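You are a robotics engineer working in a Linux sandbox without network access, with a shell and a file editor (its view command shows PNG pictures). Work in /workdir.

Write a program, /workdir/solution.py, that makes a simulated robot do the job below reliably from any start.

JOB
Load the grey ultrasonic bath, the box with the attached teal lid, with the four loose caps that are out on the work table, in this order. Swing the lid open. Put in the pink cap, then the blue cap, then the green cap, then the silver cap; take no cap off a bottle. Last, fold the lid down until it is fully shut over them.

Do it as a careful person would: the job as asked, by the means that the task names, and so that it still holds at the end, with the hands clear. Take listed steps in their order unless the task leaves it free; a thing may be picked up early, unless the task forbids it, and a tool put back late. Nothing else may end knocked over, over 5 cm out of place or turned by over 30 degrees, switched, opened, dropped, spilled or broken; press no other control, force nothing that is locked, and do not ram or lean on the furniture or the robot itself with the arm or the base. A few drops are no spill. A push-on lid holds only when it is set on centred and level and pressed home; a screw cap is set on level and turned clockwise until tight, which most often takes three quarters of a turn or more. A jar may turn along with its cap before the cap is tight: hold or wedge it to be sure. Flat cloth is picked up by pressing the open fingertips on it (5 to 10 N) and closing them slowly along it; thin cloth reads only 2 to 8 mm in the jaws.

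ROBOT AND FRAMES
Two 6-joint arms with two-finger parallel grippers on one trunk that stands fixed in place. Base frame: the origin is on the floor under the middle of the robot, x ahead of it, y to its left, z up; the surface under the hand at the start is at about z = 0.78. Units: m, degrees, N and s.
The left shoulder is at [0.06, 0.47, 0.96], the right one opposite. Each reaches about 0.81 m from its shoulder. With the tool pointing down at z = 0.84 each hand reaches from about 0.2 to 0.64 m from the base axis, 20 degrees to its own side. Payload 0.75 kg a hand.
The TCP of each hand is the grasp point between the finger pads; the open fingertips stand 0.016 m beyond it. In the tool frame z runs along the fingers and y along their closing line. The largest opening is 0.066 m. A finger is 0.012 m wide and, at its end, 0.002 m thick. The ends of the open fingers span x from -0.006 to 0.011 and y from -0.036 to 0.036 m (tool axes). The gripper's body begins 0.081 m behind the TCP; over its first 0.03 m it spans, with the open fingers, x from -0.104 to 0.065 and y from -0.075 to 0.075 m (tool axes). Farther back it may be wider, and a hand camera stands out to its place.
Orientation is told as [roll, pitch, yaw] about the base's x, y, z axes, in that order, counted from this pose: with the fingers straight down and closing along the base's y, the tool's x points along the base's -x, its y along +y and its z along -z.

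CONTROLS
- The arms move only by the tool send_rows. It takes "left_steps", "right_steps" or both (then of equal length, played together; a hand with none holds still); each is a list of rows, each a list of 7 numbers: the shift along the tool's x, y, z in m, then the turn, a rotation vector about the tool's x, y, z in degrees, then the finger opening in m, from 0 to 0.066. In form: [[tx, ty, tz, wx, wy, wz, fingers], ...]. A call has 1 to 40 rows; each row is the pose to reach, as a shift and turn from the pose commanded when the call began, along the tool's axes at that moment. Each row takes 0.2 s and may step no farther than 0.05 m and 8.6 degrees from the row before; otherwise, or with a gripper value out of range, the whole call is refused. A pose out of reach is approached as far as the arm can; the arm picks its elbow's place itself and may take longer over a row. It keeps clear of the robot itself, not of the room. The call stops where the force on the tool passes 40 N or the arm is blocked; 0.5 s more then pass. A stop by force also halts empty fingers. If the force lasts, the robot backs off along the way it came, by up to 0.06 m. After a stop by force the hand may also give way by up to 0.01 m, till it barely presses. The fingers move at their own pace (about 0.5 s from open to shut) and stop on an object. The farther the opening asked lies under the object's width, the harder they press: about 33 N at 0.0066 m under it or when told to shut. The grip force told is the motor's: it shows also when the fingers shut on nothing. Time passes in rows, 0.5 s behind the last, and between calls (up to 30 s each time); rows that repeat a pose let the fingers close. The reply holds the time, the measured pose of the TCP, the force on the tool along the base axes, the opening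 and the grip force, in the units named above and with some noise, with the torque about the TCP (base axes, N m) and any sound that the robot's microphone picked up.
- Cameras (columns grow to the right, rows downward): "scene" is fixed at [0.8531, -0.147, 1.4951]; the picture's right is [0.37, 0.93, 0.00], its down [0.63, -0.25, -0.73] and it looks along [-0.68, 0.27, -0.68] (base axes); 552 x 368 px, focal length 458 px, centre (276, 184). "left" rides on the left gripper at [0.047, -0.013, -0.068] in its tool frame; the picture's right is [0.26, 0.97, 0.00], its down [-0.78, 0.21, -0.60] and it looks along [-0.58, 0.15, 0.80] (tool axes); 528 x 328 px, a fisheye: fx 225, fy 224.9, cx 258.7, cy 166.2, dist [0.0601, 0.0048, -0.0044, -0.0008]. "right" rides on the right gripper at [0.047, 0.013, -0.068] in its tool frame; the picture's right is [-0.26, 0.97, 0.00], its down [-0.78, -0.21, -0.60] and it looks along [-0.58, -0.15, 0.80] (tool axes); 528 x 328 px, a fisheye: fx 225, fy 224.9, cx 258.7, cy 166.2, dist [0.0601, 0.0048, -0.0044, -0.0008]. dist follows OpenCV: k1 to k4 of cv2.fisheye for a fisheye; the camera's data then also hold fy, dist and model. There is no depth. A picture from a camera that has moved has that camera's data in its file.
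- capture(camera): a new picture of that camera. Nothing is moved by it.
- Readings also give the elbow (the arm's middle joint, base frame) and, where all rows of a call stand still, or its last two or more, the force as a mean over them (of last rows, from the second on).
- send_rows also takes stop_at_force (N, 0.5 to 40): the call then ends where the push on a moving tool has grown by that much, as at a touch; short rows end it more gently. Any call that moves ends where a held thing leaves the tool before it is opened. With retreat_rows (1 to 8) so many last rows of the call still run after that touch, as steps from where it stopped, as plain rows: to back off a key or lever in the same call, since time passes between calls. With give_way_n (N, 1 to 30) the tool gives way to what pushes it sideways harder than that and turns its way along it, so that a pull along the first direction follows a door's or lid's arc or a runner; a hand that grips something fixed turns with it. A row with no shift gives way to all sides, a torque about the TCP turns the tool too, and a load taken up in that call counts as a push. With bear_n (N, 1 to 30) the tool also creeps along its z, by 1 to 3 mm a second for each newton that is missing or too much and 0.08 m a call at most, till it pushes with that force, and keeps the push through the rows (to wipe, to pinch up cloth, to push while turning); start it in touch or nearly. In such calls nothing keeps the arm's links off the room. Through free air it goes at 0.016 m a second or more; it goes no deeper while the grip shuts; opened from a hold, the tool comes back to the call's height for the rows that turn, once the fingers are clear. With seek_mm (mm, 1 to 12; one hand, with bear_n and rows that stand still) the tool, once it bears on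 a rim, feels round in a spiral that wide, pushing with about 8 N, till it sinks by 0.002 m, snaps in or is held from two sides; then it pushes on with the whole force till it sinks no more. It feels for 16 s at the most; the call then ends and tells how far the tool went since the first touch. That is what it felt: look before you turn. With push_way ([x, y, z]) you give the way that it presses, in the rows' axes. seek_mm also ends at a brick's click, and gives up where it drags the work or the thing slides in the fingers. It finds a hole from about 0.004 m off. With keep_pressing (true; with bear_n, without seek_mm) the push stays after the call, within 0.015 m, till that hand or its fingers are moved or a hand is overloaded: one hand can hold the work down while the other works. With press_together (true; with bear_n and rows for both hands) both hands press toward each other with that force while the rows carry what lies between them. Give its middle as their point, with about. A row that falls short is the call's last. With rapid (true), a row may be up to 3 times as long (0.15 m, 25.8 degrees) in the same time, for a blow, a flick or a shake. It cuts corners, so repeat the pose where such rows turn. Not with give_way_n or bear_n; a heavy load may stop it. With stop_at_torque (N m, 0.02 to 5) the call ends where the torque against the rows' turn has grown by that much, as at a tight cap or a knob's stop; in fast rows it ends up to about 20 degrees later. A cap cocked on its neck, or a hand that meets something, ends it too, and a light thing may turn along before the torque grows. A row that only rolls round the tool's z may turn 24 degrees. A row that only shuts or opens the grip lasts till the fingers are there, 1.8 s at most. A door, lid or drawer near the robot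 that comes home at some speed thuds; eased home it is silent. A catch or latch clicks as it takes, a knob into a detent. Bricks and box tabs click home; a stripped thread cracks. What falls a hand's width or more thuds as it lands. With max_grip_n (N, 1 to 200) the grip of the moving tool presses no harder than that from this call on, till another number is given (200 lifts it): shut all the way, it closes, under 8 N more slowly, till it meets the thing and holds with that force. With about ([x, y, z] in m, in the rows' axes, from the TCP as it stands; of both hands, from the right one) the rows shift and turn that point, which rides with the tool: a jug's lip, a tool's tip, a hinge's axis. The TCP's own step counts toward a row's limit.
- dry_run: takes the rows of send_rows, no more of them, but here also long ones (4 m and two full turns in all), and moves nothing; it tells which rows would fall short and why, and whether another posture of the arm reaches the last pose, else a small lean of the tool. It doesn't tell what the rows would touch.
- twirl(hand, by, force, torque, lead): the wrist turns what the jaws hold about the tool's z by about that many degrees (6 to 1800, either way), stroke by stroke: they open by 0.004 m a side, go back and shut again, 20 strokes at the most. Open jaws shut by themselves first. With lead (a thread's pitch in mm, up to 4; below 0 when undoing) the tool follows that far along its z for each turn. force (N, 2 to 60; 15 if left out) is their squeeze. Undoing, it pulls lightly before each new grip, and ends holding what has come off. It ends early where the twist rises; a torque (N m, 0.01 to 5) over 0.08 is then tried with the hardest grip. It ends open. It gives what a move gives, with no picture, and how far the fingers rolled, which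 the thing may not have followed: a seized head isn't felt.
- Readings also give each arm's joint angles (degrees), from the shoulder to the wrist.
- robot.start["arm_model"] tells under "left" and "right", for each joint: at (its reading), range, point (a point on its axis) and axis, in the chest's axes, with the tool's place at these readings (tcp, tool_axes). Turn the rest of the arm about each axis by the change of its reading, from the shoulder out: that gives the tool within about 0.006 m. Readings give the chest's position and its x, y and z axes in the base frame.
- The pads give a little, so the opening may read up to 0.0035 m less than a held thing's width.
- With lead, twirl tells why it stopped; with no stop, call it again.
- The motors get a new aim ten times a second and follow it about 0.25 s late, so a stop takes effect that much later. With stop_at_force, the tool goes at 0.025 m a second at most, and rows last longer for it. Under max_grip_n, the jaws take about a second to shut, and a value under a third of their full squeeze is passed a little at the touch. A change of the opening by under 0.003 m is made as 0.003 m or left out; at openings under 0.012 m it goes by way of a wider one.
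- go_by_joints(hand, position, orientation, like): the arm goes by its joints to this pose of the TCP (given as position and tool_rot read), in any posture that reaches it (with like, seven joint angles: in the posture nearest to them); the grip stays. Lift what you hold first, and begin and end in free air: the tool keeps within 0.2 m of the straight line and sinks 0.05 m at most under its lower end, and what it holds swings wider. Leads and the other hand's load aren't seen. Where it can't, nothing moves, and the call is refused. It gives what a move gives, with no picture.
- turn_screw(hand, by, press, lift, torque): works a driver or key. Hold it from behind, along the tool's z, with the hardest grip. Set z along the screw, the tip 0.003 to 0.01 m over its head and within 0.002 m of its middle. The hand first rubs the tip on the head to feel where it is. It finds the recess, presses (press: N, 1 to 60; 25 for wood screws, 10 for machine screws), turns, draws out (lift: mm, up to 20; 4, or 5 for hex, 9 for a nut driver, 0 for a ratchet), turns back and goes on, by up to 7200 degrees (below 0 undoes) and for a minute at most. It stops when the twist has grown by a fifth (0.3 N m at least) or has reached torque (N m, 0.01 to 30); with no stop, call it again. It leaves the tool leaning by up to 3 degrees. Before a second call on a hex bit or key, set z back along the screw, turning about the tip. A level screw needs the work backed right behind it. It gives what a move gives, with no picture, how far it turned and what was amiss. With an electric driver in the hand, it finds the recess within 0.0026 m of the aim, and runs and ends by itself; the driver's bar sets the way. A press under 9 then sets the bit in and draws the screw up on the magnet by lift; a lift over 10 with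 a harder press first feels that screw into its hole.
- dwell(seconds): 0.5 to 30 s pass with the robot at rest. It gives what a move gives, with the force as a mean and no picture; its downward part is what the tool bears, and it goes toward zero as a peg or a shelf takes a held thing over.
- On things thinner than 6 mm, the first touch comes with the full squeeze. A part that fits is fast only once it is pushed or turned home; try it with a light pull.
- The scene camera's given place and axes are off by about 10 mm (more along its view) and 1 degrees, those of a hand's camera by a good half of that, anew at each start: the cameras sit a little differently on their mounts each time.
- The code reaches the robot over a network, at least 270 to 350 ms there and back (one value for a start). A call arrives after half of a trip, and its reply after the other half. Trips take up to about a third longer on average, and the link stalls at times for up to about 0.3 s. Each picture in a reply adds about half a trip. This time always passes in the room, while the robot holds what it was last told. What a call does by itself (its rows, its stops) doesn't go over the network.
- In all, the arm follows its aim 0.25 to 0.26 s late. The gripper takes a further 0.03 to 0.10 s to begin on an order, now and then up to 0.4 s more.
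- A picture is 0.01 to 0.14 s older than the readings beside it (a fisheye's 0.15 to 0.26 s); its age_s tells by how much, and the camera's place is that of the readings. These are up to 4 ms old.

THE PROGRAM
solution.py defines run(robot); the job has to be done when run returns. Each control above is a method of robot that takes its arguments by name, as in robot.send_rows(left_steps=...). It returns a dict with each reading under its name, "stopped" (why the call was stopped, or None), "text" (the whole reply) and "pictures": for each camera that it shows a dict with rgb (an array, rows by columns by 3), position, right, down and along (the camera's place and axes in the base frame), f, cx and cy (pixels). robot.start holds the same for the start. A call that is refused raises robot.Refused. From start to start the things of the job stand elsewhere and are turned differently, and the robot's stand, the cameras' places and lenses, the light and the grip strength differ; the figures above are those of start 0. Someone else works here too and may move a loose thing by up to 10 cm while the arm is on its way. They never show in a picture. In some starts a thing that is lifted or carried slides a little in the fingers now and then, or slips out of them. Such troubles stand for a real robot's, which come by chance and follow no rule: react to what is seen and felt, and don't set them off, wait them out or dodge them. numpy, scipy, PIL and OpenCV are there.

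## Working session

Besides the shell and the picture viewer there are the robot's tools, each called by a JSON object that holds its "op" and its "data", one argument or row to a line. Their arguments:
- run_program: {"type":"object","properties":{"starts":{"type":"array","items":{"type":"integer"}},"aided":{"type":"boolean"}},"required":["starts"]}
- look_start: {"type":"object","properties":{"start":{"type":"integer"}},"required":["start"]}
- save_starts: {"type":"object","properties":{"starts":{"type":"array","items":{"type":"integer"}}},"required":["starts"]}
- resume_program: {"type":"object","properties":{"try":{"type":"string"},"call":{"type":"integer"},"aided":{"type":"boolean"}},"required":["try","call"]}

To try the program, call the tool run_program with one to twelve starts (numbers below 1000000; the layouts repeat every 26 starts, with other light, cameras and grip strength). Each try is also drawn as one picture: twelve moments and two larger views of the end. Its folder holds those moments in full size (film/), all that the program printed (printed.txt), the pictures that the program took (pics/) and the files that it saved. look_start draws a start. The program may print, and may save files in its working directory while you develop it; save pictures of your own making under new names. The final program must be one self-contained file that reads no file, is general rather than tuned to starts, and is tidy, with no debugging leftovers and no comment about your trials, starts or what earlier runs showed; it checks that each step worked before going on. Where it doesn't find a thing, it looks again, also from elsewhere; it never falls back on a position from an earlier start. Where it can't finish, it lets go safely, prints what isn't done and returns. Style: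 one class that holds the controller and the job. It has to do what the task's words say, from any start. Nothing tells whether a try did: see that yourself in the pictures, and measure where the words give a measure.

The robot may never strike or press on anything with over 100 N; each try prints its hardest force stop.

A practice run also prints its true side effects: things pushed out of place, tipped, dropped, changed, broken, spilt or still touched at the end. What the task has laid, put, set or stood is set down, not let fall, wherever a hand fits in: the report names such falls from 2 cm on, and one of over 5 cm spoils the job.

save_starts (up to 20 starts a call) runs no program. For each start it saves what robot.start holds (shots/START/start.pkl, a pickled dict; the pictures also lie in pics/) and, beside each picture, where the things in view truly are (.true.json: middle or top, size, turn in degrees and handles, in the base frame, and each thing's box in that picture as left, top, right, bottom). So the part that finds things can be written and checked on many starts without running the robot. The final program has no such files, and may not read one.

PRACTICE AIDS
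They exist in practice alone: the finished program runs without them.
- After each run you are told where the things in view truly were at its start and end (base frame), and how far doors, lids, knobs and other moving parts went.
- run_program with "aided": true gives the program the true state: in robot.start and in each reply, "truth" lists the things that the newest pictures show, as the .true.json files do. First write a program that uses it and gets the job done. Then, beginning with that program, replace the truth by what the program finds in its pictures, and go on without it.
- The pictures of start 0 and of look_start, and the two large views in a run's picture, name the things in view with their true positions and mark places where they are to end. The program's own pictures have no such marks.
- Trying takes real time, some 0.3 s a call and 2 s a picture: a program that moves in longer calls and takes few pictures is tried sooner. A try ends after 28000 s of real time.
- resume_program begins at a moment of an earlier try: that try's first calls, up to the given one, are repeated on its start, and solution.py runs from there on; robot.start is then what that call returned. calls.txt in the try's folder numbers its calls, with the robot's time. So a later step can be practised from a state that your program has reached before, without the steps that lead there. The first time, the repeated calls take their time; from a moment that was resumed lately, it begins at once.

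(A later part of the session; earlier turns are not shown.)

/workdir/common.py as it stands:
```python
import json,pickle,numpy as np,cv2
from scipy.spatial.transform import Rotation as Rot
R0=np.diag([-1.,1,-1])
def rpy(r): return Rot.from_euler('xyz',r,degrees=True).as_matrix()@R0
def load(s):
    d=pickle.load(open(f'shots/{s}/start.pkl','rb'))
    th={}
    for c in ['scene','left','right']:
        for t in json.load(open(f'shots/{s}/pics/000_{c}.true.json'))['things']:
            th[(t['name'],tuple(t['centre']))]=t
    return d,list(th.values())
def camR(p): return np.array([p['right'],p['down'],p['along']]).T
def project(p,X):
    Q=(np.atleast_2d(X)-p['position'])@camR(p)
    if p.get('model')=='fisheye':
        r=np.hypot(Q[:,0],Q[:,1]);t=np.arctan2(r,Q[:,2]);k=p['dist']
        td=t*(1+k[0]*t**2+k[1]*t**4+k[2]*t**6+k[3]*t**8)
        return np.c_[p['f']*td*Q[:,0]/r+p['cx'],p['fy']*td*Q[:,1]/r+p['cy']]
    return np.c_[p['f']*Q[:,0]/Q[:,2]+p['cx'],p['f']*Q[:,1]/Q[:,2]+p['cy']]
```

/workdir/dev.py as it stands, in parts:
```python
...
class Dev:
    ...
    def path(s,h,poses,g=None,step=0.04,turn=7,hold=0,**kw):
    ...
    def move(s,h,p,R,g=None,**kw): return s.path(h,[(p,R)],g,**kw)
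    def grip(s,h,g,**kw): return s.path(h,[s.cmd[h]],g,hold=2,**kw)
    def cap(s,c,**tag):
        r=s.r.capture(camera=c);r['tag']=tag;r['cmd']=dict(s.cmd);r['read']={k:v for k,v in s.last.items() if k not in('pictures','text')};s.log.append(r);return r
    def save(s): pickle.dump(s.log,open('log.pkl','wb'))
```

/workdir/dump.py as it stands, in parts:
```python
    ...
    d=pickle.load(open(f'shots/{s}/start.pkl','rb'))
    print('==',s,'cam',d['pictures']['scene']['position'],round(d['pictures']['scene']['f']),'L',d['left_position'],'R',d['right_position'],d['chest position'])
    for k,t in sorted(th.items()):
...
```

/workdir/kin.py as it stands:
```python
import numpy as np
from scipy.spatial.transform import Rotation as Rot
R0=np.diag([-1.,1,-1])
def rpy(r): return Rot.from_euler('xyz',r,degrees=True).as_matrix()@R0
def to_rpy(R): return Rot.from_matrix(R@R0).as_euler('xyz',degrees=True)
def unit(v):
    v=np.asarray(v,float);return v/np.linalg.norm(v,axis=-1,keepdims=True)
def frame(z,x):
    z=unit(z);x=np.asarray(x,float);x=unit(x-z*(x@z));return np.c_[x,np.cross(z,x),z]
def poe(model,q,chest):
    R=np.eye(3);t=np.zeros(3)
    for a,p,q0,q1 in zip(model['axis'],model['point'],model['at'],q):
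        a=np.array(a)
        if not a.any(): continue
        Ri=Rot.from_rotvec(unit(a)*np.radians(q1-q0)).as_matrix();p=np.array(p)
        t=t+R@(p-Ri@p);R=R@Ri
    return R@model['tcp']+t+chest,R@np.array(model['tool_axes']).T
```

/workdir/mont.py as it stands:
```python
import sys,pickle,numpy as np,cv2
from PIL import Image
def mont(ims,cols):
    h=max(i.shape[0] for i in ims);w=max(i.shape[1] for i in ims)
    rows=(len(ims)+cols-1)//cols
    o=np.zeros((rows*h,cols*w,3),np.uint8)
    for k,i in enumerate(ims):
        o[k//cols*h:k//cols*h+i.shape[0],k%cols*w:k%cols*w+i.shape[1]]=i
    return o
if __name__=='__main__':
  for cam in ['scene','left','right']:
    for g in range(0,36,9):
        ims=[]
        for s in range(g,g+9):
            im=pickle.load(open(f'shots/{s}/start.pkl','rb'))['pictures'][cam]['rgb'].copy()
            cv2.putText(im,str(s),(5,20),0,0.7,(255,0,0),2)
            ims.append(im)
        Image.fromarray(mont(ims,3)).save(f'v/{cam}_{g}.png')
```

```bash
cd /workdir; ls runs/004_start5 runs/004_start5/pics; grep -E "^t[0-9]|STOP|^\[" runs/004_start5/printed.txt | cut -c1-220; sed -n 19,21p runs/004_start5/printed.txt | cut -c1-300; cat runs/004_start5/calls.txt | head -5 | cut -c1-200
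```

```text
runs/004_start5:
calls.txt
film
film.png
log.pkl
pics
printed.txt
solution.py

runs/004_start5/pics:
000_left.json
000_left.png
000_right.json
000_right.png
000_scene.json
000_scene.png
005_scene.json
005_scene.png
006_right.json
006_right.png
008_scene.json
008_scene.png
009_right.json
009_right.png
011_scene.json
011_scene.png
012_right.json
012_right.png
015_scene.json
015_scene.png
017_scene.json
017_scene.png
019_scene.json
019_scene.png
024_scene.json
024_scene.png
026_scene.json
026_scene.png
028_scene.json
028_scene.png
t1.9 left p [0.3515 0.3989 1.0958] err [ 1.5 -1.1 -4.2] [-0.3  0.8  0.2] F [13.2, -3.1, 8.5] gap 0.0661 0.0 q [13.4, -10.5, 0.0, 94.8, 0.5, 96.5, 13.6]
t6.0 right p [ 0.5792 -0.0015  1.2507] err [-0.8 -1.5  0.7] [0.2 0.6 0.1] F [-13.6, -11.0, 1.7] gap 0.0661 0.1 q [45.5, 31.5, 0.0, 52.7, -111.4, 13.1, 145.2]
t7.5 right p [ 0.5793 -0.0014  1.251 ] err [-0.7 -1.4  1. ] [0.3 0.5 0.1] F [-11.9, -9.4, 2.0] gap 0.0661 0.1 q [45.5, 31.6, 0.0, 52.6, -111.7, 13.1, 145.4]
t10.4 right p [ 0.5797 -0.0011  1.2502] err [-0.3 -1.1  0.2] [0.4 0.7 0.1] F [-11.6, -8.9, 1.0] gap 0.0 25.9 q [45.5, 31.7, 0.0, 52.4, -111.0, 13.0, 145.0]
t13.8 right p [ 0.5801 -0.0011  1.2493] err [ 0.1 -1.1 -0.7] [0.5 1.2 0.2] F [-2.7, -1.0, -0.9] gap 0.03 0.1 q [45.5, 31.8, 0.0, 52.3, -109.0, 13.0, 143.4]
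t17.0 right p [ 0.581  -0.0008  1.2527] err [ 1.  -0.8  2.7] [-45.7 -29.  -10.2] F [-6.4, -6.3, 2.1] gap 0.03 0.1 q [45.5, 32.1, 0.0, 51.2, -106.7, 13.0, 174.8]
t18.6 right p [ 0.581  -0.0006  1.2527] err [ 1.  -0.6  2.7] [-45.5 -29.  -10.2] F [-5.8, -4.6, 1.7] gap 0.0661 0.1 q [45.5, 32.2, 0.0, 51.2, -106.9, 12.9, 175.1]
t21.0 right p [ 0.5809 -0.0005  1.2531] err [ 0.9 -0.5  3.1] [-45.3 -29.  -10.2] F [-5.3, -5.0, 1.3] gap 0.0 25.7 q [45.5, 32.2, 0.0, 51.2, -107.6, 13.0, 176.0]
t23.5 right p [ 0.581  -0.0005  1.2529] err [ 1.  -0.5  2.9] [-45.3 -28.9 -10.1] F [-3.9, -2.5, -1.2] gap 0.03 0.1 q [45.5, 32.2, 0.0, 51.1, -106.9, 12.9, 175.4]
t27.4 right p [ 0.5811 -0.0004  1.2525] err [ 1.1 -0.4  2.5] [-45.3 -28.9 -10.2] F [-5.6, -5.9, 1.4] gap 0.03 0.0 q [45.5, 32.2, 0.0, 51.1, -106.9, 13.0, 85.4]
t30.9 right p [ 0.5815 -0.0007  1.2518] err [ 1.5 -0.7  1.8] [-45.3 -28.8 -10.2] F [-9.4, -9.2, 1.7] gap 0.03 0.0 q [45.5, 32.3, 0.0, 51.1, -107.0, 13.1, -4.4]
t33.3 right p [ 0.5819 -0.0006  1.2509] err [ 1.9 -0.6  0.9] [-45.6 -28.5 -10. ] F [-3.5, -2.2, 0.0] gap 0.0661 0.1 q [45.5, 32.3, 0.0, 51.0, -105.0, 13.1, -6.5]
t35.7 right p [ 0.5819 -0.0006  1.251 ] err [ 1.9 -0.6  1. ] [-45.6 -28.5 -10. ] F [-3.5, -3.6, -1.3] gap 0.0 26.1 q [45.5, 32.3, 0.0, 51.0, -104.6, 13.1, -6.8]
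t37.9 right p [ 0.5816 -0.0007  1.2517] err [ 1.6 -0.7  1.7] [-45.5 -28.7 -10.2] F [-2.1, -3.1, 0.3] gap 0.03 0.1 q [45.5, 32.3, 0.0, 51.0, -105.8, 13.1, -5.7]
left joints allow a turn about the tool's z of: [180.0, -160.0]
chest position: [0.0, 0.0, 0.9599]
chest axes: [[1.0, 0.0, 0.0], [0.0, 1.0, 0.0], [0.0, 0.0, 1.0]] [] 1.193347692489624
1 1.9 s send_rows
2 6.0 s send_rows
3 7.5 s send_rows
4 7.8 s capture
5 8.4 s capture
```

View /workdir/runs/004_start5/film.png

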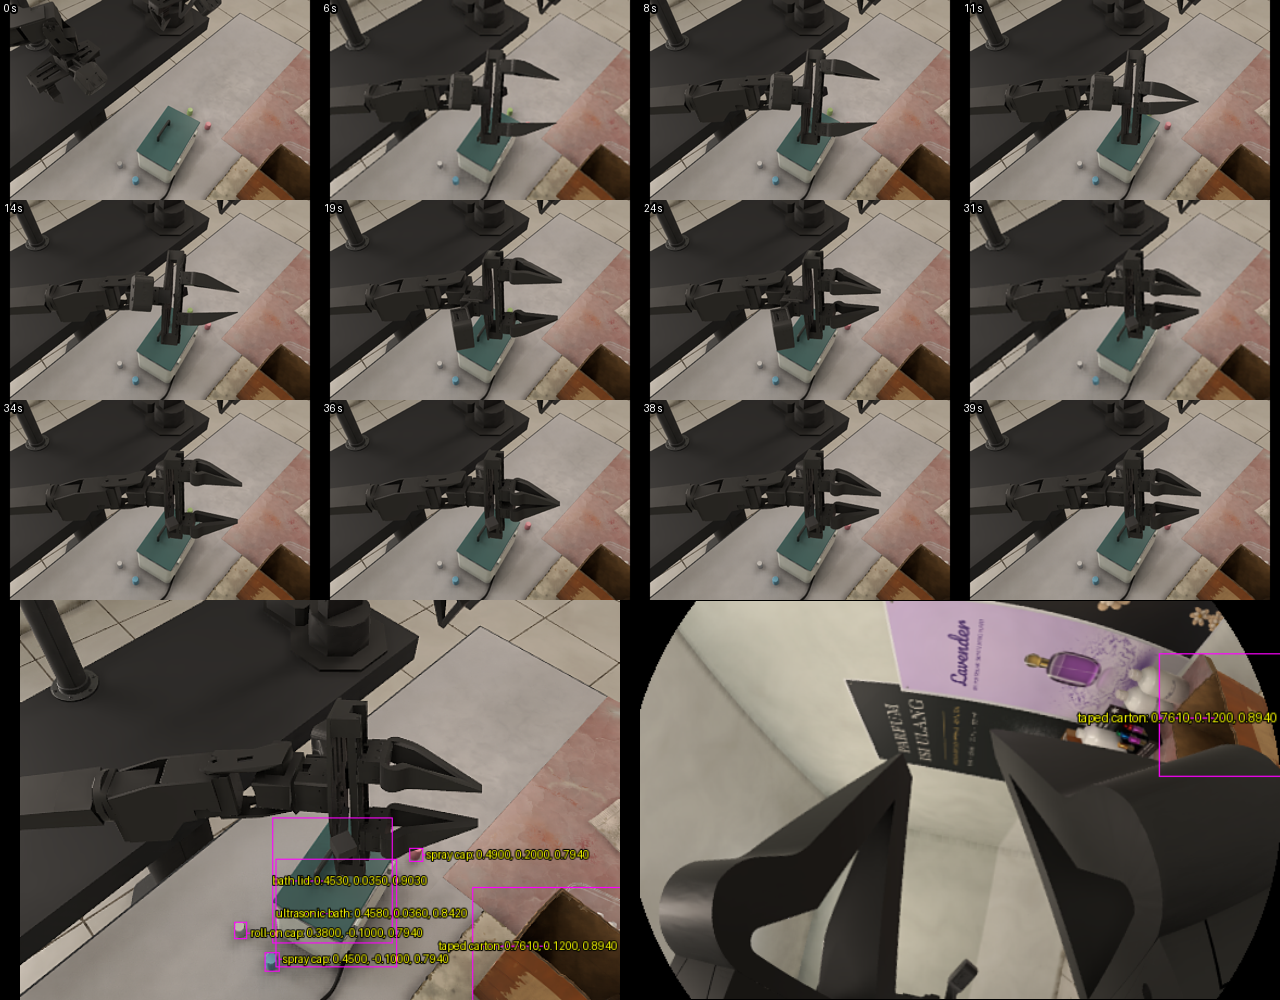

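```bash
cd /workdir; cat > solution.py <<'E'
import sys;sys.path.insert(0,'/workdir')
from dev import *
def run(robot):
    d=Dev(robot)
    cam=robot.start['pictures']['scene']['position']
    p=np.array([0.60,0.0,1.25]);v=unit(p-cam-[0.05,0.04,0])
    z=unit(np.array([0.76,0.65,0])-v*(v@[0.76,0.65,0]))
    r=d.move('left',[0.35,0.4,1.1],R0)
    R=frame(z,v)
    for a in [0,-90,-180,-270]:
        d.move('right',p,R@Rot.from_euler('z',a,degrees=True).as_matrix())
        for g in [0.066,0.0]:
            d.grip('right',g)
            c=d.cap('scene')
    d.save()
E
```

```text
(no output)
```

{"op": "run_program", "data": {
  "starts": [5]
}}

```text
start 5: the program ran to its end; ended at 35 s after 21 calls; force stops 0; side effects: none; picture: runs/005_start5/film.png
truly, at the start (base frame, m): bath lid middle [0.453, 0.035, 0.903], turned to -0.0 degrees (shut 0.0, open 100.0); spray cap middle [0.49, 0.2, 0.794], turned -90.0 degrees; spray cap middle [0.45, -0.1, 0.794], turned -90.0 degrees; spray cap middle [0.41, 0.2, 0.794], turned -90.0 degrees; roll-on cap middle [0.38, -0.1, 0.794], turned -90.0 degrees; bath start button middle [0.405, -0.019, 0.836], slid to -0.0 (shut 0.0, open 0.003); ultrasonic bath middle [0.458, 0.036, 0.842], turned -78.0 degrees; ultrasonic bath cord middle [0.529, -0.161, 0.795]
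truly, at the end (base frame, m): bath lid middle [0.453, 0.035, 0.903], turned to -0.0 degrees (shut 0.0, open 100.0); spray cap middle [0.49, 0.2, 0.794], turned -90.0 degrees; spray cap middle [0.45, -0.1, 0.794], turned -90.0 degrees; spray cap middle [0.41, 0.2, 0.794], turned -90.0 degrees; roll-on cap middle [0.38, -0.1, 0.794], turned -90.0 degrees; taped carton middle [0.761, 0.12, 0.894], turned -90.0 degrees; ultrasonic bath middle [0.458, 0.036, 0.842], turned -78.0 degrees; bath start button middle [0.405, -0.019, 0.836], slid to -0.0 (shut 0.0, open 0.003)
truly, parts that move: bath lid turns from 0 (shut) to 100 (open) degrees: -0 at the start, -0 to -0 on the way, -0 at the end; bath start button slides from 0 (shut) to 3 (open) mm: -0 at the start, -0 to -0 on the way, -0 at the end
t1.9 left p [0.3512 0.3988 1.0958] err [ 1.2 -1.2 -4.2] [-0.2  0.9  0.2] F [13.2, -3.1, 8.5] gap 0.0661 0.0 q [13.4, -10.5, 0.0, 94.8, 0.4, 96.5, 13.6]
t5.6 right p [ 0.5981 -0.0006  1.2486] err [-1.9 -0.6 -1.4] [ 0.1  1.2 -0.3] F [-9.0, -15.7, 1.7] gap 0.0661 0.0 q [42.9, 35.4, 0.0, 42.7, -42.2, 9.5, 75.4]
t7.0 right p [ 0.5989 -0.0005  1.25  ] err [-1.1 -0.5  0. ] [ 0.3  0.9 -0.2] F [-9.0, -14.8, 1.7] gap 0.0661 0.1 q [42.8, 35.7, 0.0, 42.2, -42.4, 9.4, 75.6]
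t9.3 right p [ 0.5996 -0.0009  1.2516] err [-0.4 -0.9  1.6] [ 0.2  0.3 -0.1] F [-3.4, -5.7, 2.9] gap 0.0 25.7 q [42.7, 35.8, 0.0, 42.0, -42.2, 8.8, 75.0]
t13.4 right p [ 0.6004 -0.0009  1.2513] err [ 0.4 -0.9  1.3] [ 0.4  0.1 -0. ] F [-3.6, -5.0, 2.1] gap 0.0 25.6 q [42.6, 35.9, 0.0, 42.0, -43.6, 8.6, -13.7]
t15.2 right p [ 0.6    -0.0005  1.2499] err [ 0.  -0.5 -0.1] [0.1 0.4 0.2] F [-7.6, -15.5, -0.3] gap 0.0661 0.1 q [42.5, 35.9, 0.0, 42.0, -39.8, 8.7, -17.4]
t17.6 right p [ 0.6005 -0.0007  1.2506] err [ 0.5 -0.7  0.6] [0.3 0.4 0.2] F [-6.0, -10.5, 0.1] gap 0.0 25.5 q [42.5, 35.9, 0.0, 42.0, -40.3, 8.6, -16.8]
t21.8 right p [ 0.6017 -0.0017  1.2501] err [ 1.7 -1.7  0.1] [ 0.3  0.3 -0.3] F [1.1, 5.2, 1.7] gap 0.0 25.2 q [42.5, 36.0, 0.0, 41.9, -43.6, 8.7, -103.5]
t23.6 right p [ 0.6012 -0.0009  1.249 ] err [ 1.2 -0.9 -1. ] [-0.1  0.4 -0. ] F [-2.2, -3.4, 2.2] gap 0.0661 0.1 q [42.5, 36.0, 0.0, 42.0, -41.3, 8.7, -106.1]
t26.0 right p [ 0.602  -0.0014  1.2495] err [ 2.  -1.4 -0.5] [ 0.1  0.2 -0.2] F [-1.6, -3.8, 1.5] gap 0.0 26.1 q [42.5, 36.1, 0.0, 41.9, -43.4, 8.7, -104.0]
t29.9 right p [ 0.6041 -0.0008  1.2399] err [  4.1  -0.8 -10.1] [13.5 10.4  1. ] F [1.1, 8.0, -4.9] gap 0.0 25.8 q [42.5, 36.2, 0.0, 43.3, -51.7, 8.1, -168.8]
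STOPPED stopped in row 3 (right hand): the arm was blocked; the commanded pose is now the measured one
t31.9 right p [ 0.6045 -0.0012  1.2386] err [0. 0. 0.] [0. 0. 0.] F [1.6, 3.9, 0.5] gap 0.0661 0.1 q [42.6, 36.2, 0.0, 43.5, -53.4, 8.1, -166.0]
t34.2 right p [ 0.6043 -0.0009  1.2381] err [-0.2  0.3 -0.5] [-0.   0.2  0.2] F [-0.8, 0.5, 0.2] gap 0.0 25.6 q [42.6, 36.2, 0.0, 43.6, -52.6, 8.1, -166.8]
```

```bash
cd /workdir; cat > t3.py <<'E'
from common import *
from mont import mont
from PIL import Image
log=pickle.load(open('runs/005_start5/log.pkl','rb'))
ims=[]
for k,ax in [(0,1),(1,1),(3,0),(4,1)]:
    r=log[k];p=r['pictures']['scene'];P=np.array(r['read']['right_position']);R=rpy(r['read']['right_tool_rot'])
    S=3000.;zs=np.arange(-0.23,0.03,1/S);us=np.arange(-0.11,0.11,1/S)[::-1]
    Z,U=np.meshgrid(zs,us);X=np.zeros(Z.shape+(3,));X[...,2]=Z;X[...,ax]=U
    uv=project(p,X.reshape(-1,3)@R.T+P).reshape(Z.shape+(2,)).astype(np.float32)-0.5
    im=cv2.remap((255*(p['rgb']/255.)**0.6).astype(np.uint8),uv[...,0],uv[...,1],cv2.INTER_CUBIC)
    for z in range(-22,3,2):
        x=int((z/100-zs[0])*S);cv2.line(im,(x,0),(x,im.shape[0]),(255,255,0) if z else (255,0,0),1);cv2.putText(im,str(z),(x+2,12),0,0.45,(255,0,0))
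    for u in range(-10,11,2):
        y=int((us[0]-u/100)*S);cv2.line(im,(0,y),(im.shape[1],y),(255,255,0) if u else (255,0,0),1);cv2.putText(im,'xy'[ax]+str(u),(2,y-2),0,0.45,(255,0,0))
    ims.append(im)
Image.fromarray(mont(ims,2)).save('v/a.png')
E
python3 t3.py
```

```text
(no output)
```

View /workdir/v/a.png

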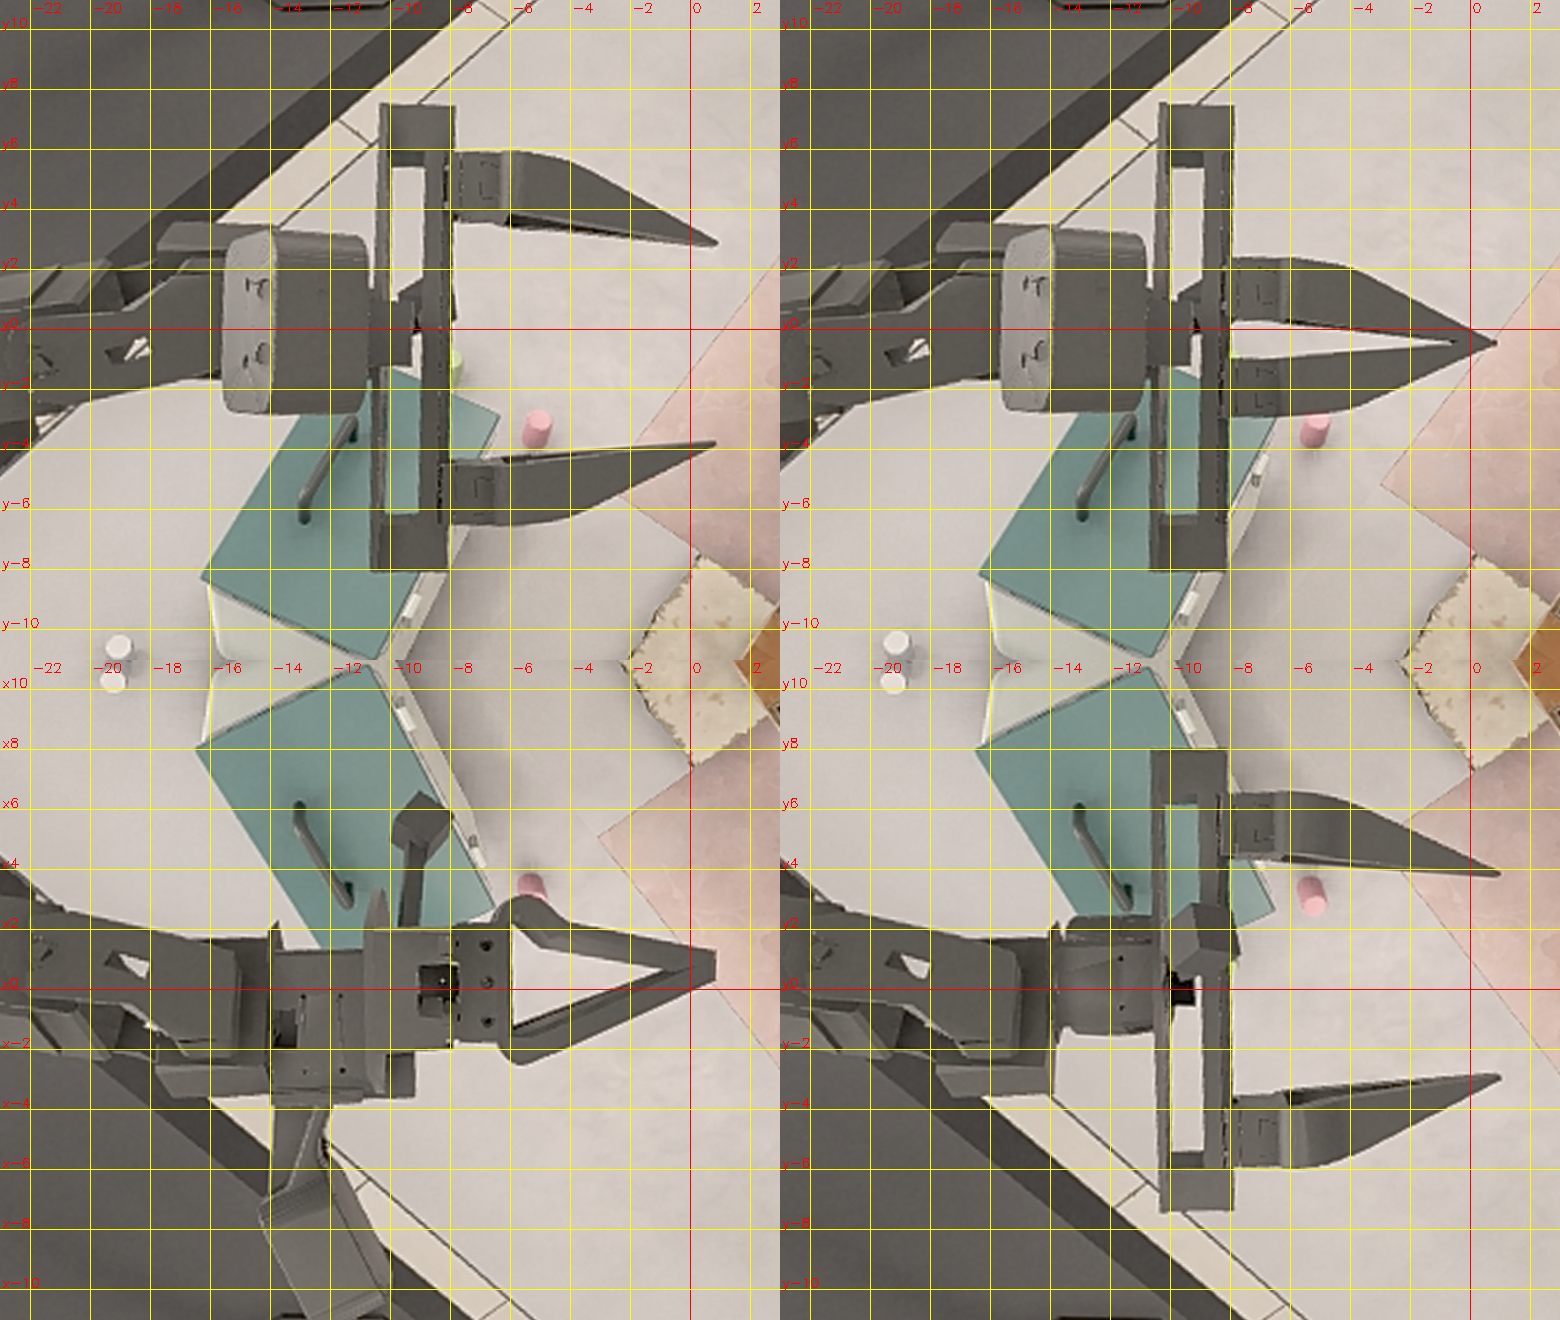

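```bash
cd /workdir; cat >> kin.py <<'E'
L1=np.hypot(0.3,0.06);A1=np.arctan2(0.06,0.3);L2=0.3;L3=0.2
SH={'left':np.array([0.06,0.47,0.96]),'right':np.array([0.06,-0.47,0.96])}
def ik(h,p,R):
    """canonical joints: az, shoulder, elbow, roll, pitch(>=0), roll"""
    w=p-L3*R[...,2]-SH[h];az=np.arctan2(w[...,1],w[...,0]);r=np.hypot(w[...,0],w[...,1]);d=np.linalg.norm(w,axis=-1)
    c=(d*d-L1*L1-L2*L2)/(2*L1*L2);e=np.arccos(np.clip(c,-1,1))
    u=np.arctan2(r,w[...,2])-np.arctan2(L2*np.sin(e),L1+L2*np.cos(e))
    F=Rot.from_euler('ZY',np.stack([az,u+e],-1).reshape(-1,2)).as_matrix().reshape(R.shape)
    M=np.swapaxes(F,-1,-2)@R
    a=np.arctan2(M[...,1,2],M[...,0,2]);b=np.arccos(np.clip(M[...,2,2],-1,1));g=np.arctan2(M[...,2,1],-M[...,2,0])
    return np.degrees(np.stack([az,u-A1,e+A1,a,b,g],-1)),d
def fk(h,q):
    q=np.radians(q);az,s,e,a,b,g=np.moveaxis(q,-1,0);sh=q.shape[:-1]
    U=Rot.from_euler('ZY',np.stack([az,s+A1],-1).reshape(-1,2));F=Rot.from_euler('ZY',np.stack([az,s+e],-1).reshape(-1,2))
    R=(F*Rot.from_euler('ZYZ',np.stack([a,b,g],-1).reshape(-1,3))).as_matrix().reshape(sh+(3,3))
    el=SH[h]+L1*U.as_matrix()[...,2].reshape(sh+(3,));w=el+L2*F.as_matrix()[...,2].reshape(sh+(3,))
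    return w+L3*R[...,2],R,el,w
E
cat > t4.py <<'E'
from kin import *
import pickle
np.set_printoptions(precision=2,suppress=True,linewidth=200)
for f in ['runs/005_start5/log.pkl','runs/004_start5/log.pkl']:
  for r in pickle.load(open(f,'rb'))[::3]:
    r=r['read']
    for h in ['left','right']:
        print(h,ik(h,np.array(r[h+'_position']),rpy(r[h+'_tool_rot']))[0],r[h+'_joint angles'])
d=pickle.load(open('shots/0/start.pkl','rb'))
for h in ['left','right']:
    m=d['arm_model'][h];P=np.array(m['point'])
    print(np.linalg.norm(P[3]-P[1]),np.linalg.norm(P[5]-P[3]),np.linalg.norm(m['tcp']-P[5]))
    q=np.array([20,30,0,60,40,50,60.]);p,R=poe(m,q,np.array([0,0,0.96]));print(ik(h,p,R))
E
python3 t4.py
```

```text
left [-13.17 -10.73  95.18  -0.5   96.36 -13.53] [13.1, -10.6, 0.0, 95.1, 0.5, 96.4, 13.4]
right [ 42.82  35.48  42.51 -43.02   9.24  76.23] [42.8, 35.7, 0.0, 42.2, -42.4, 9.4, 75.6]
left [-13.   -10.89  95.3   -0.58  96.28 -13.37] [13.1, -10.8, 0.0, 95.2, 0.6, 96.3, 13.4]
right [ 42.5   35.78  42.12 -40.37   8.5  -16.7 ] [42.5, 35.9, 0.0, 42.0, -40.3, 8.6, -16.8]
left [-13.02 -11.08  95.35  -0.46  96.34 -13.47] [13.0, -11.0, 0.0, 95.3, 0.5, 96.4, 13.4]
right [  42.55   36.03   43.83  -54.09    8.12 -165.29] [42.6, 36.2, 0.0, 43.5, -53.4, 8.1, -166.0]
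left [-13.18 -10.68  95.14  -0.5   96.34 -13.53] [13.1, -10.6, 0.0, 95.1, 0.6, 96.3, 13.4]
right [  45.53   31.43   52.87 -112.22   13.19  146.03] [45.5, 31.6, 0.0, 52.6, -111.7, 13.1, 145.4]
left [-13.08 -10.74  95.22  -0.6   96.3  -13.45] [13.1, -10.6, 0.0, 95.2, 0.6, 96.3, 13.4]
right [  45.54   31.55   52.71 -111.14   13.19  145.21] [45.5, 31.7, 0.0, 52.4, -111.0, 13.0, 145.0]
left [-12.99 -10.9   95.37  -0.58  96.22 -13.35] [13.0, -10.8, 0.0, 95.3, 0.6, 96.3, 13.3]
right [  45.55   32.02   51.38 -107.17   13.05  175.48] [45.5, 32.2, 0.0, 51.2, -106.9, 12.9, 175.1]
left [-12.94 -11.06  95.39  -0.65  96.24 -13.31] [13.0, -11.0, 0.0, 95.3, 0.6, 96.2, 13.3]
right [  45.52   32.14   51.22 -104.95   13.01   -6.48] [45.5, 32.3, 0.0, 51.0, -105.0, 13.1, -6.5]
0.3058821341628177 0.2999650813011408 0.19971374514539555
(array([-19.99,  29.86,  60.15, -39.96,  49.98, -60.07]), np.float64(0.5517317627751256))
0.30586379321521534 0.30003711437087244 0.1997110662932828
(array([20.  , 29.84, 60.2 , 39.96, 49.95, 60.05]), np.float64(0.5516314342046018))
```

```bash
cd /workdir; sed -i 's/L3=0.2$/L3=0.1997/' kin.py; cat > solution.py <<'E'
import sys;sys.path.insert(0,'/workdir')
from dev import *
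def run(robot):
    d=Dev(robot)
    T={t['name']:t for t in robot.start['truth']}
    b=T['ultrasonic bath'];B=Rot.from_euler('z',b['yaw'],degrees=True).as_matrix();piv=np.array(T['bath lid']['pivot'])
    def lid(c): return [t['now'] for t in c['truth'] if t['name']=='bath lid'],[(t['centre'],t['yaw']) for t in c['truth'] if t['name']=='ultrasonic bath']
    def pose(th,al,be,back=0):
        th,al,be=np.radians([th,al,be])
        bar=piv+B@(0.08*np.array([0,-np.cos(th),np.sin(th)])+0.029*np.array([0,np.sin(th),np.cos(th)]))
        z=B@(np.cos(be)*np.array([0,-np.sin(al),-np.cos(al)])+np.sin(be)*np.array([-1,0,0]))
        R=frame(z,B@[1,0,0]);p=bar-back*z
        print('q',ik('right',p,R))
        return p,R
    h='right'
    d.move('left',[0.35,0.3,1.1],R0)
    d.move(h,*pose(0,0,25,0.13),hold=2);d.cap('right');d.cap('scene')
    d.move(h,*pose(0,0,25,0.06),hold=2);d.cap('right')
    d.move(h,*pose(0,0,25,0.0),hold=2,step=0.02);d.cap('right');d.cap('scene')
    d.grip(h,0,max_grip_n=8);d.cap('right')
    d.path(h,[pose(t,t*0.45,25) for t in range(0,46,5)],hold=2);d.cap('right');print(lid(d.cap('scene')))
    d.grip(h,0.03);print(lid(d.cap('scene')));robot.dwell(seconds=3);print(lid(d.cap('scene')));d.cap('right')
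    d.grip(h,0)
    d.path(h,[pose(t,t*0.45,25) for t in range(45,99,5)],hold=2);d.cap('right');print(lid(d.cap('scene')))
    d.grip(h,0.02);print(lid(d.cap('scene')))
    d.move(h,*pose(95,43,25,0.1),hold=2);d.cap('right');print(lid(d.cap('scene')))
    d.move(h,[0.35,-0.25,1.1],R0)
    for p,z in [([0.47,0.04,1.06],[0.3,-0.3,-1]),([0.49,0.0,1.0],[0.4,-0.3,-1])]:
        R=frame(z,[-1,0.3,0]);print(ik('left',np.array(p),R))
        d.move('left',p,R,hold=2);d.cap('left');d.cap('scene')
    d.move('left',[0.35,0.3,1.1],R0);d.cap('scene')
    d.save()
E
```

```text
(no output)
```

{"op": "run_program", "data": {
  "starts": [2],
  "aided": true
}}

```text
start 2: the program ran to its end; ended at 50 s after 37 calls; force stops 0; side effects: none; picture: runs/006_start2/film.png
truly, at the start (base frame, m): bath lid middle [0.489, -0.005, 0.903], turned to -0.0 degrees (shut 0.0, open 100.0); spray cap middle [0.49, 0.1, 0.794], turned -90.0 degrees; spray cap middle [0.449, -0.201, 0.794], turned -89.0 degrees; spray cap middle [0.41, 0.1, 0.794], turned -90.0 degrees; roll-on cap middle [0.38, -0.2, 0.794], turned -90.0 degrees; bath start button middle [0.451, 0.055, 0.836], slid to -0.0 (shut 0.0, open 0.003); ultrasonic bath middle [0.489, -0.01, 0.842], turned 176.0 degrees; ultrasonic bath cord middle [0.471, -0.194, 0.791]
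truly, at the end (base frame, m): bath lid middle [0.489, -0.005, 0.903], turned to -0.0 degrees (shut 0.0, open 100.0); spray cap middle [0.49, 0.1, 0.794], turned -90.0 degrees; spray cap middle [0.449, -0.201, 0.794], turned -89.0 degrees; spray cap middle [0.41, 0.1, 0.794], turned -90.0 degrees; roll-on cap middle [0.38, -0.2, 0.794], turned -90.0 degrees; bath start button middle [0.451, 0.055, 0.836], slid to -0.0 (shut 0.0, open 0.003); ultrasonic bath cord middle [0.471, -0.194, 0.791]; ultrasonic bath middle [0.489, -0.01, 0.842], turned 176.0 degrees
truly, parts that move: bath lid turns from 0 (shut) to 100 (open) degrees: -0 at the start, -0 to -0 on the way, -0 at the end; bath start button slides from 0 (shut) to 3 (open) mm: -0 at the start, -0 to -0 on the way, -0 at the end
6267, 49.9834, 60.1978]), np.float64(0.5345646761047507))
q (array([46.5146, 28.0092, 71.4212, -6.7255, 46.4612, 59.2241]), np.float64(0.5244744529184809))
q (array([45.4778, 25.8843, 75.1978, -4.5362, 42.9769, 57.8878]), np.float64(0.5141907999914592))
q (array([44.3963, 23.9192, 78.8358, -1.9788, 39.5352, 56.1141]), np.float64(0.5037563519497715))
q (array([43.2735, 22.1185, 82.3428,  1.0533, 36.1493, 53.8008]), np.float64(0.49321727265614645))
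q (array([42.1137, 20.4887, 85.7225,  4.7029, 32.8422, 50.8085]), np.float64(0.4826233614316387))
q (array([40.9225, 19.0379, 88.9762,  9.1611, 29.6509, 46.9489]), np.float64(0.47202813813027694))
q (array([39.7062, 17.7752, 92.1025, 14.6793, 26.6326, 41.973 ]), np.float64(0.4614888932018352))
q (array([38.4724, 16.7103, 95.0985, 21.5696, 23.8732, 35.571 ]), np.float64(0.45106668466378125))
q (array([37.2299, 15.8534, 97.9596, 30.1645, 21.4969, 27.4123]), np.float64(0.44082625913759343))
t32.6 right p [ 0.4365 -0.1313  0.9726] err [-45.9984 -28.5253  -5.5681] [-0.   7.6  1.2] F [15.1, 11.8, 0.6] gap 0.0003 0.2 q [35.9, 9.0, 0.0, 106.7, 35.9, 27.3, 24.4]
([-0.0], [([0.489, -0.01, 0.842], 176.0)])
t35.2 right p [ 0.4366 -0.1317  0.9728] err [-45.8984 -28.9253  -5.3681] [-0.1  7.4  1.4] F [11.9, 10.0, -1.7] gap 0.0203 0.1 q [35.8, 8.9, 0.0, 106.9, 36.1, 27.2, 23.9]
([-0.0], [([0.489, -0.01, 0.842], 176.0)])
q (array([ 34.0318,  -1.1702, 107.4988,  27.48  ,  29.3946,  29.3629]), np.float64(0.4047351172145778))
t37.5 right p [ 0.3979 -0.1926  1.0472] err [-38.1279 -31.1138   2.7488] [0.2 6.9 1. ] F [12.9, 8.9, 0.6] gap 0.0203 0.1 q [30.9, -8.0, 0.0, 112.7, 31.3, 38.2, 27.8]
([-0.0], [([0.489, -0.01, 0.842], 176.0)])
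t40.8 right p [ 0.3179 -0.2865  1.1185] err [-32.1 -36.5  18.5] [1.1 5.8 0.6] F [-11.7, -8.9, -11.5] gap 0.0203 0.0 q [32.9, -4.5, 0.0, 84.2, 4.2, 104.6, 33.1]
(array([-46.57  ,  36.4629,  38.4226,   0.619 ,  82.1329, -31.8543]), np.float64(0.5890612104331215))
t43.6 left p [0.4694 0.0399 1.0649] err [-0.6 -0.1  4.9] [-0.4  0.1  0.4] F [-21.7, 22.9, -13.5] gap 0.066 0.1 q [46.6, 36.7, 0.0, 37.0, -0.5, 83.1, 32.3]
(array([-49.27  ,  44.5431,  36.4653,   5.762 ,  73.0448, -35.1393]), np.float64(0.5914010043250645))
t46.2 left p [0.4914 0.0011 1.0044] err [1.4 1.1 4.4] [0.3 0.5 0.2] F [-20.4, 24.4, -6.9] gap 0.066 0.0 q [49.0, 45.7, 0.0, 33.3, -5.4, 75.5, 34.8]
t49.8 left p [0.3527 0.2979 1.0965] err [ 2.7 -2.1 -3.5] [-0.4  0.2 -0.3] F [13.4, -8.0, 7.4] gap 0.066 0.1 q [30.2, -3.4, 0.0, 87.1, 0.5, 96.4, 29.9]
```

```bash
cd /workdir; head -14 runs/006_start2/printed.txt | cut -c1-230
```

```text
t1.9 left p [0.3514 0.2961 1.0958] err [ 1.4 -3.9 -4.2] [ 0.3  0.9 -0. ] F [13.4, -9.2, 9.4] gap 0.066 0.0 q [30.7, -2.8, 0.0, 86.5, 0.3, 97.3, 30.6]
q (array([ 59.3738,  53.5331,  11.3099, -22.7521, 102.3471,  55.9259]), np.float64(0.6323446751776207))
t3.8 right p [ 0.3937 -0.0153  1.0614] err [-42.074  -31.9376  13.58  ] [0.5 6.1 1.2] F [-8.0, -15.0, -6.1] gap 0.066 0.0 q [59.5, 47.3, 0.0, 16.9, -17.2, 106.0, 56.1]
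q (array([ 56.7881,  59.3834,  11.3099, -21.7724,  96.0267,  55.9259]), np.float64(0.6211517783434755))
t6.4 right p [ 0.4159 -0.0172  0.9739] err [-49.3852 -31.7739 -10.4785] [-1.5  7.   1.3] F [19.6, 33.0, 5.8] gap 0.066 0.0 q [57.5, 43.3, 0.0, 41.6, -16.5, 87.6, 59.4]
q (array([ 54.6707,  64.5424,  11.3099, -21.1623,  90.4838,  55.9259]), np.float64(0.6177407203740166))
t8.7 right p [ 0.4369 -0.017   0.9411] err [-53.6805 -29.8051  11.1   ] [0.6 5.7 1.4] F [3.6, 6.9, 6.9] gap 0.066 0.1 q [55.7, 44.0, 0.0, 46.9, -16.5, 79.0, 60.0]
t14.8 right p [ 0.4363 -0.0174  0.936 ] err [-54.2805 -30.2051   6.    ] [0.3 6.2 1.2] F [2.5, 5.5, 4.4] gap 0.0 0.0 q [55.6, 44.5, 0.0, 46.9, -16.3, 79.0, 60.1]
q (array([ 54.6707,  64.5424,  11.3099, -21.1623,  90.4838,  55.9259]), np.float64(0.6177407203740166))
q (array([ 54.1693,  63.7373,  11.3099, -19.8961,  89.3763,  56.1386]), np.float64(0.6112349968809534))
q (array([ 53.6231,  58.7507,  19.8001, -18.6926,  84.185 ,  57.6837]), np.float64(0.6042789386352202))
q (array([ 53.0305,  52.3772,  31.1466, -17.6828,  77.5373,  59.4722]), np.float64(0.5968858205866453))
q (array([ 52.3904,  48.0548,  38.4144, -16.639 ,  72.7697,  60.4211]), np.float64(0.5890714670630668))
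q (array([ 51.7016,  44.4038,  44.4007, -15.5484,  68.5565,  61.0072]), np.float64(0.5808543160713481))
```

```bash
cd /workdir; sed -i 's/pose(0,0,25/pose(0,22,35/g; s/pose(t,t\*0.45,25)/pose(t,22+t*0.25,35)/g; s/pose(95,43,25,0.1)/pose(95,46,35,0.1)/; s/        print(.q.,ik(.right.,p,R))/        assert ik("right",p,R)[1]<0.595,ik("right",p,R)/' solution.py; python3 - <<'E'
import sys;sys.path.insert(0,'/workdir')
from kin import *
B=Rot.from_euler('z',176,degrees=True).as_matrix();piv=np.array([0.485,-0.067,0.901])
def pose(th,al,be,back=0):
        th,al,be=np.radians([th,al,be])
        bar=piv+B@(0.08*np.array([0,-np.cos(th),np.sin(th)])+0.029*np.array([0,np.sin(th),np.cos(th)]))
        z=B@(np.cos(be)*np.array([0,-np.sin(al),-np.cos(al)])+np.sin(be)*np.array([-1,0,0]))
        R=frame(z,B@[1,0,0]);p=bar-back*z
        print('q',ik('right',p,R))
pose(0,22,35,0.13);pose(0,22,35);pose(50,35,35);pose(95,46,35);pose(95,46,35,0.1)
E
```

```text
q (array([ 59.26790784,  20.69919368,  76.77393337, -28.68987389,
        51.22006378,  82.19228328]), np.float64(0.5097332404103749))
q (array([ 54.01117108,  40.09231988,  63.24164841, -28.01070671,
        43.60824868,  79.7885486 ]), np.float64(0.5447807151673435))
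q (array([ 48.53276066,  24.17903425,  84.11750939, -22.42980226,
        26.36415022,  79.92503605]), np.float64(0.4877072588991342))
q (array([ 40.67432962,  14.3350526 , 104.3504168 ,   8.56963208,
         6.06938665,  51.8710329 ]), np.float64(0.4169693536703948))
q (array([ 40.38626775,  -4.4912844 , 117.04619996,   5.40551687,
        12.18819061,  54.94499641]), np.float64(0.36580795581066394))
```

{"op": "run_program", "data": {
  "starts": [2],
  "aided": true
}}

```text
start 2: the program ran to its end; ended at 53 s after 37 calls; force stops 0; side effects: none; picture: runs/007_start2/film.png
truly, at the start (base frame, m): bath lid middle [0.489, -0.005, 0.903], turned to -0.0 degrees (shut 0.0, open 100.0); spray cap middle [0.49, 0.1, 0.794], turned -90.0 degrees; spray cap middle [0.449, -0.201, 0.794], turned -89.0 degrees; spray cap middle [0.41, 0.1, 0.794], turned -90.0 degrees; roll-on cap middle [0.38, -0.2, 0.794], turned -90.0 degrees; bath start button middle [0.451, 0.055, 0.836], slid to -0.0 (shut 0.0, open 0.003); ultrasonic bath middle [0.489, -0.01, 0.842], turned 176.0 degrees; ultrasonic bath cord middle [0.471, -0.194, 0.791]
truly, at the end (base frame, m): bath lid middle [0.489, -0.005, 0.903], turned to -0.0 degrees (shut 0.0, open 100.0); spray cap middle [0.49, 0.1, 0.794], turned -90.0 degrees; spray cap middle [0.449, -0.201, 0.794], turned -89.0 degrees; spray cap middle [0.41, 0.1, 0.794], turned -90.0 degrees; roll-on cap middle [0.38, -0.2, 0.794], turned -90.0 degrees; ultrasonic bath cord middle [0.471, -0.194, 0.791]; bath start button middle [0.451, 0.056, 0.836], slid to -0.0 (shut 0.0, open 0.003); ultrasonic bath middle [0.489, -0.01, 0.842], turned 176.0 degrees; ultrasonic bath plug middle [0.65, -0.3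, 0.801], turned -90.0 degrees
truly, parts that move: bath lid turns from 0 (shut) to 100 (open) degrees: -0 at the start, -0 to 34.2 on the way, -0 at the end; bath start button slides from 0 (shut) to 3 (open) mm: -0 at the start, -0 to -0 on the way, -0 at the end
12.9, -18.1, -1.7] gap 0.066 0.0 q [56.4, 29.6, 0.0, 71.9, -28.2, 46.5, 81.4]
t9.4 right p [0.4887 0.0126 0.9316] err [-1.8805 -0.2051  1.6   ] [-0.1  0.3 -0.1] F [-14.9, -17.8, 0.3] gap 0.066 0.1 q [54.1, 39.9, 0.0, 63.1, -27.6, 44.2, 79.6]
t16.3 right p [0.4919 0.0095 0.9279] err [ 1.3195 -3.3051 -2.1   ] [-0.1  0.9 -0.8] F [-1.3, -2.6, 2.9] gap 0.0065 14.6 q [53.6, 40.4, 0.0, 62.8, -27.1, 44.4, 79.6]
t20.5 right p [ 0.4911 -0.0314  0.9634] err [  3.5844  -0.3746 -14.6746] [-0.2  1.5 -0.9] F [18.4, 20.5, 0.5] gap 0.0063 7.2 q [49.0, 27.7, 0.0, 80.7, -22.4, 29.2, 80.2]
([34.2], [([0.489, -0.01, 0.842], 176.0)])
t23.1 right p [ 0.4907 -0.0315  0.9636] err [  3.1844  -0.4746 -14.4746] [-0.8  1.2 -0.2] F [9.6, 11.2, -3.8] gap 0.0302 0.0 q [49.0, 27.6, 0.0, 80.8, -22.3, 29.2, 79.2]
([-0.0], [([0.489, -0.01, 0.842], 176.0)])
([-0.0], [([0.489, -0.01, 0.842], 176.0)])
t31.4 right p [ 0.4898 -0.0319  0.9646] err [  2.2844  -0.8746 -13.4746] [-0.8  1.1 -0.3] F [6.7, 5.7, -2.8] gap 0.0008 0.1 q [49.1, 27.3, 0.0, 81.0, -22.8, 29.3, 79.8]
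t34.8 right p [ 0.4832 -0.0989  0.965 ] err [  0.7016   3.8747 -13.1681] [-0.8  1.5  0.4] F [13.6, 13.0, -2.3] gap 0.0008 0.1 q [40.8, 16.2, 0.0, 103.2, 10.9, 7.2, 49.5]
([-0.0], [([0.489, -0.01, 0.842], 176.0)])
t37.4 right p [ 0.4836 -0.1001  0.9657] err [  1.1016   2.6747 -12.4681] [-0.5  1.3  0.1] F [15.7, 10.7, -3.0] gap 0.0198 0.0 q [40.8, 16.1, 0.0, 103.5, 8.6, 6.8, 52.0]
([-0.0], [([0.489, -0.01, 0.842], 176.0)])
t39.7 right p [ 0.4221 -0.1577  1.0281] err [ 0.9299 -0.145  -6.9711] [-0.2  0.6 -0.3] F [11.6, 11.1, -1.5] gap 0.0198 0.1 q [40.3, -3.7, 0.0, 117.2, 5.3, 11.9, 55.3]
([-0.0], [([0.489, -0.01, 0.842], 176.0)])
t43.2 right p [ 0.3485 -0.2516  1.1023] err [-1.5 -1.6  2.3] [ 1.  -0.  -0.5] F [-13.0, -10.2, -11.4] gap 0.0198 0.0 q [36.7, 0.6, 0.0, 81.2, 0.8, 97.6, 37.2]
(array([-46.57  ,  36.4629,  38.4226,   0.619 ,  82.1329, -31.8543]), np.float64(0.5890612104331215))
t46.1 left p [0.4692 0.0394 1.0642] err [-0.8 -0.6  4.2] [-0.5  0.1  0.2] F [-20.2, 22.8, -13.1] gap 0.066 0.1 q [46.6, 36.6, 0.0, 37.4, -0.4, 82.8, 32.1]
(array([-49.27  ,  44.5431,  36.4653,   5.762 ,  73.0448, -35.1393]), np.float64(0.5914010043250645))
t48.6 left p [0.4913 0.0008 1.0053] err [1.3 0.8 5.3] [-0.   0.6  0. ] F [-20.4, 24.7, -8.0] gap 0.066 0.0 q [49.0, 45.9, 0.0, 32.8, -5.2, 75.7, 34.7]
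t52.4 left p [0.3516 0.2991 1.0961] err [ 1.6 -0.9 -3.9] [-0.3  0.4  0.1] F [12.0, -9.5, 5.7] gap 0.066 0.0 q [30.1, -3.6, 0.0, 87.3, 0.5, 96.5, 30.2]
```

```bash
cd /workdir; cat > show.py <<'E'
import sys,pickle,numpy as np,cv2
from PIL import Image
from mont import mont
log=pickle.load(open(sys.argv[1]+'/log.pkl','rb'))
idx=[int(a) for a in sys.argv[3:]] or range(len(log))
ims=[]
for i in idx:
    for c,p in log[i]['pictures'].items():
        im=p['rgb'].copy();cv2.putText(im,f'{i} {c}',(5,20),0,0.6,(255,0,0),2);ims.append(im)
Image.fromarray(mont(ims,int(sys.argv[2]))).save('v/a.png')
E
python3 show.py runs/007_start2 3 0 2 3 4 5 6 7 15 16
```

```text
(no output)
```

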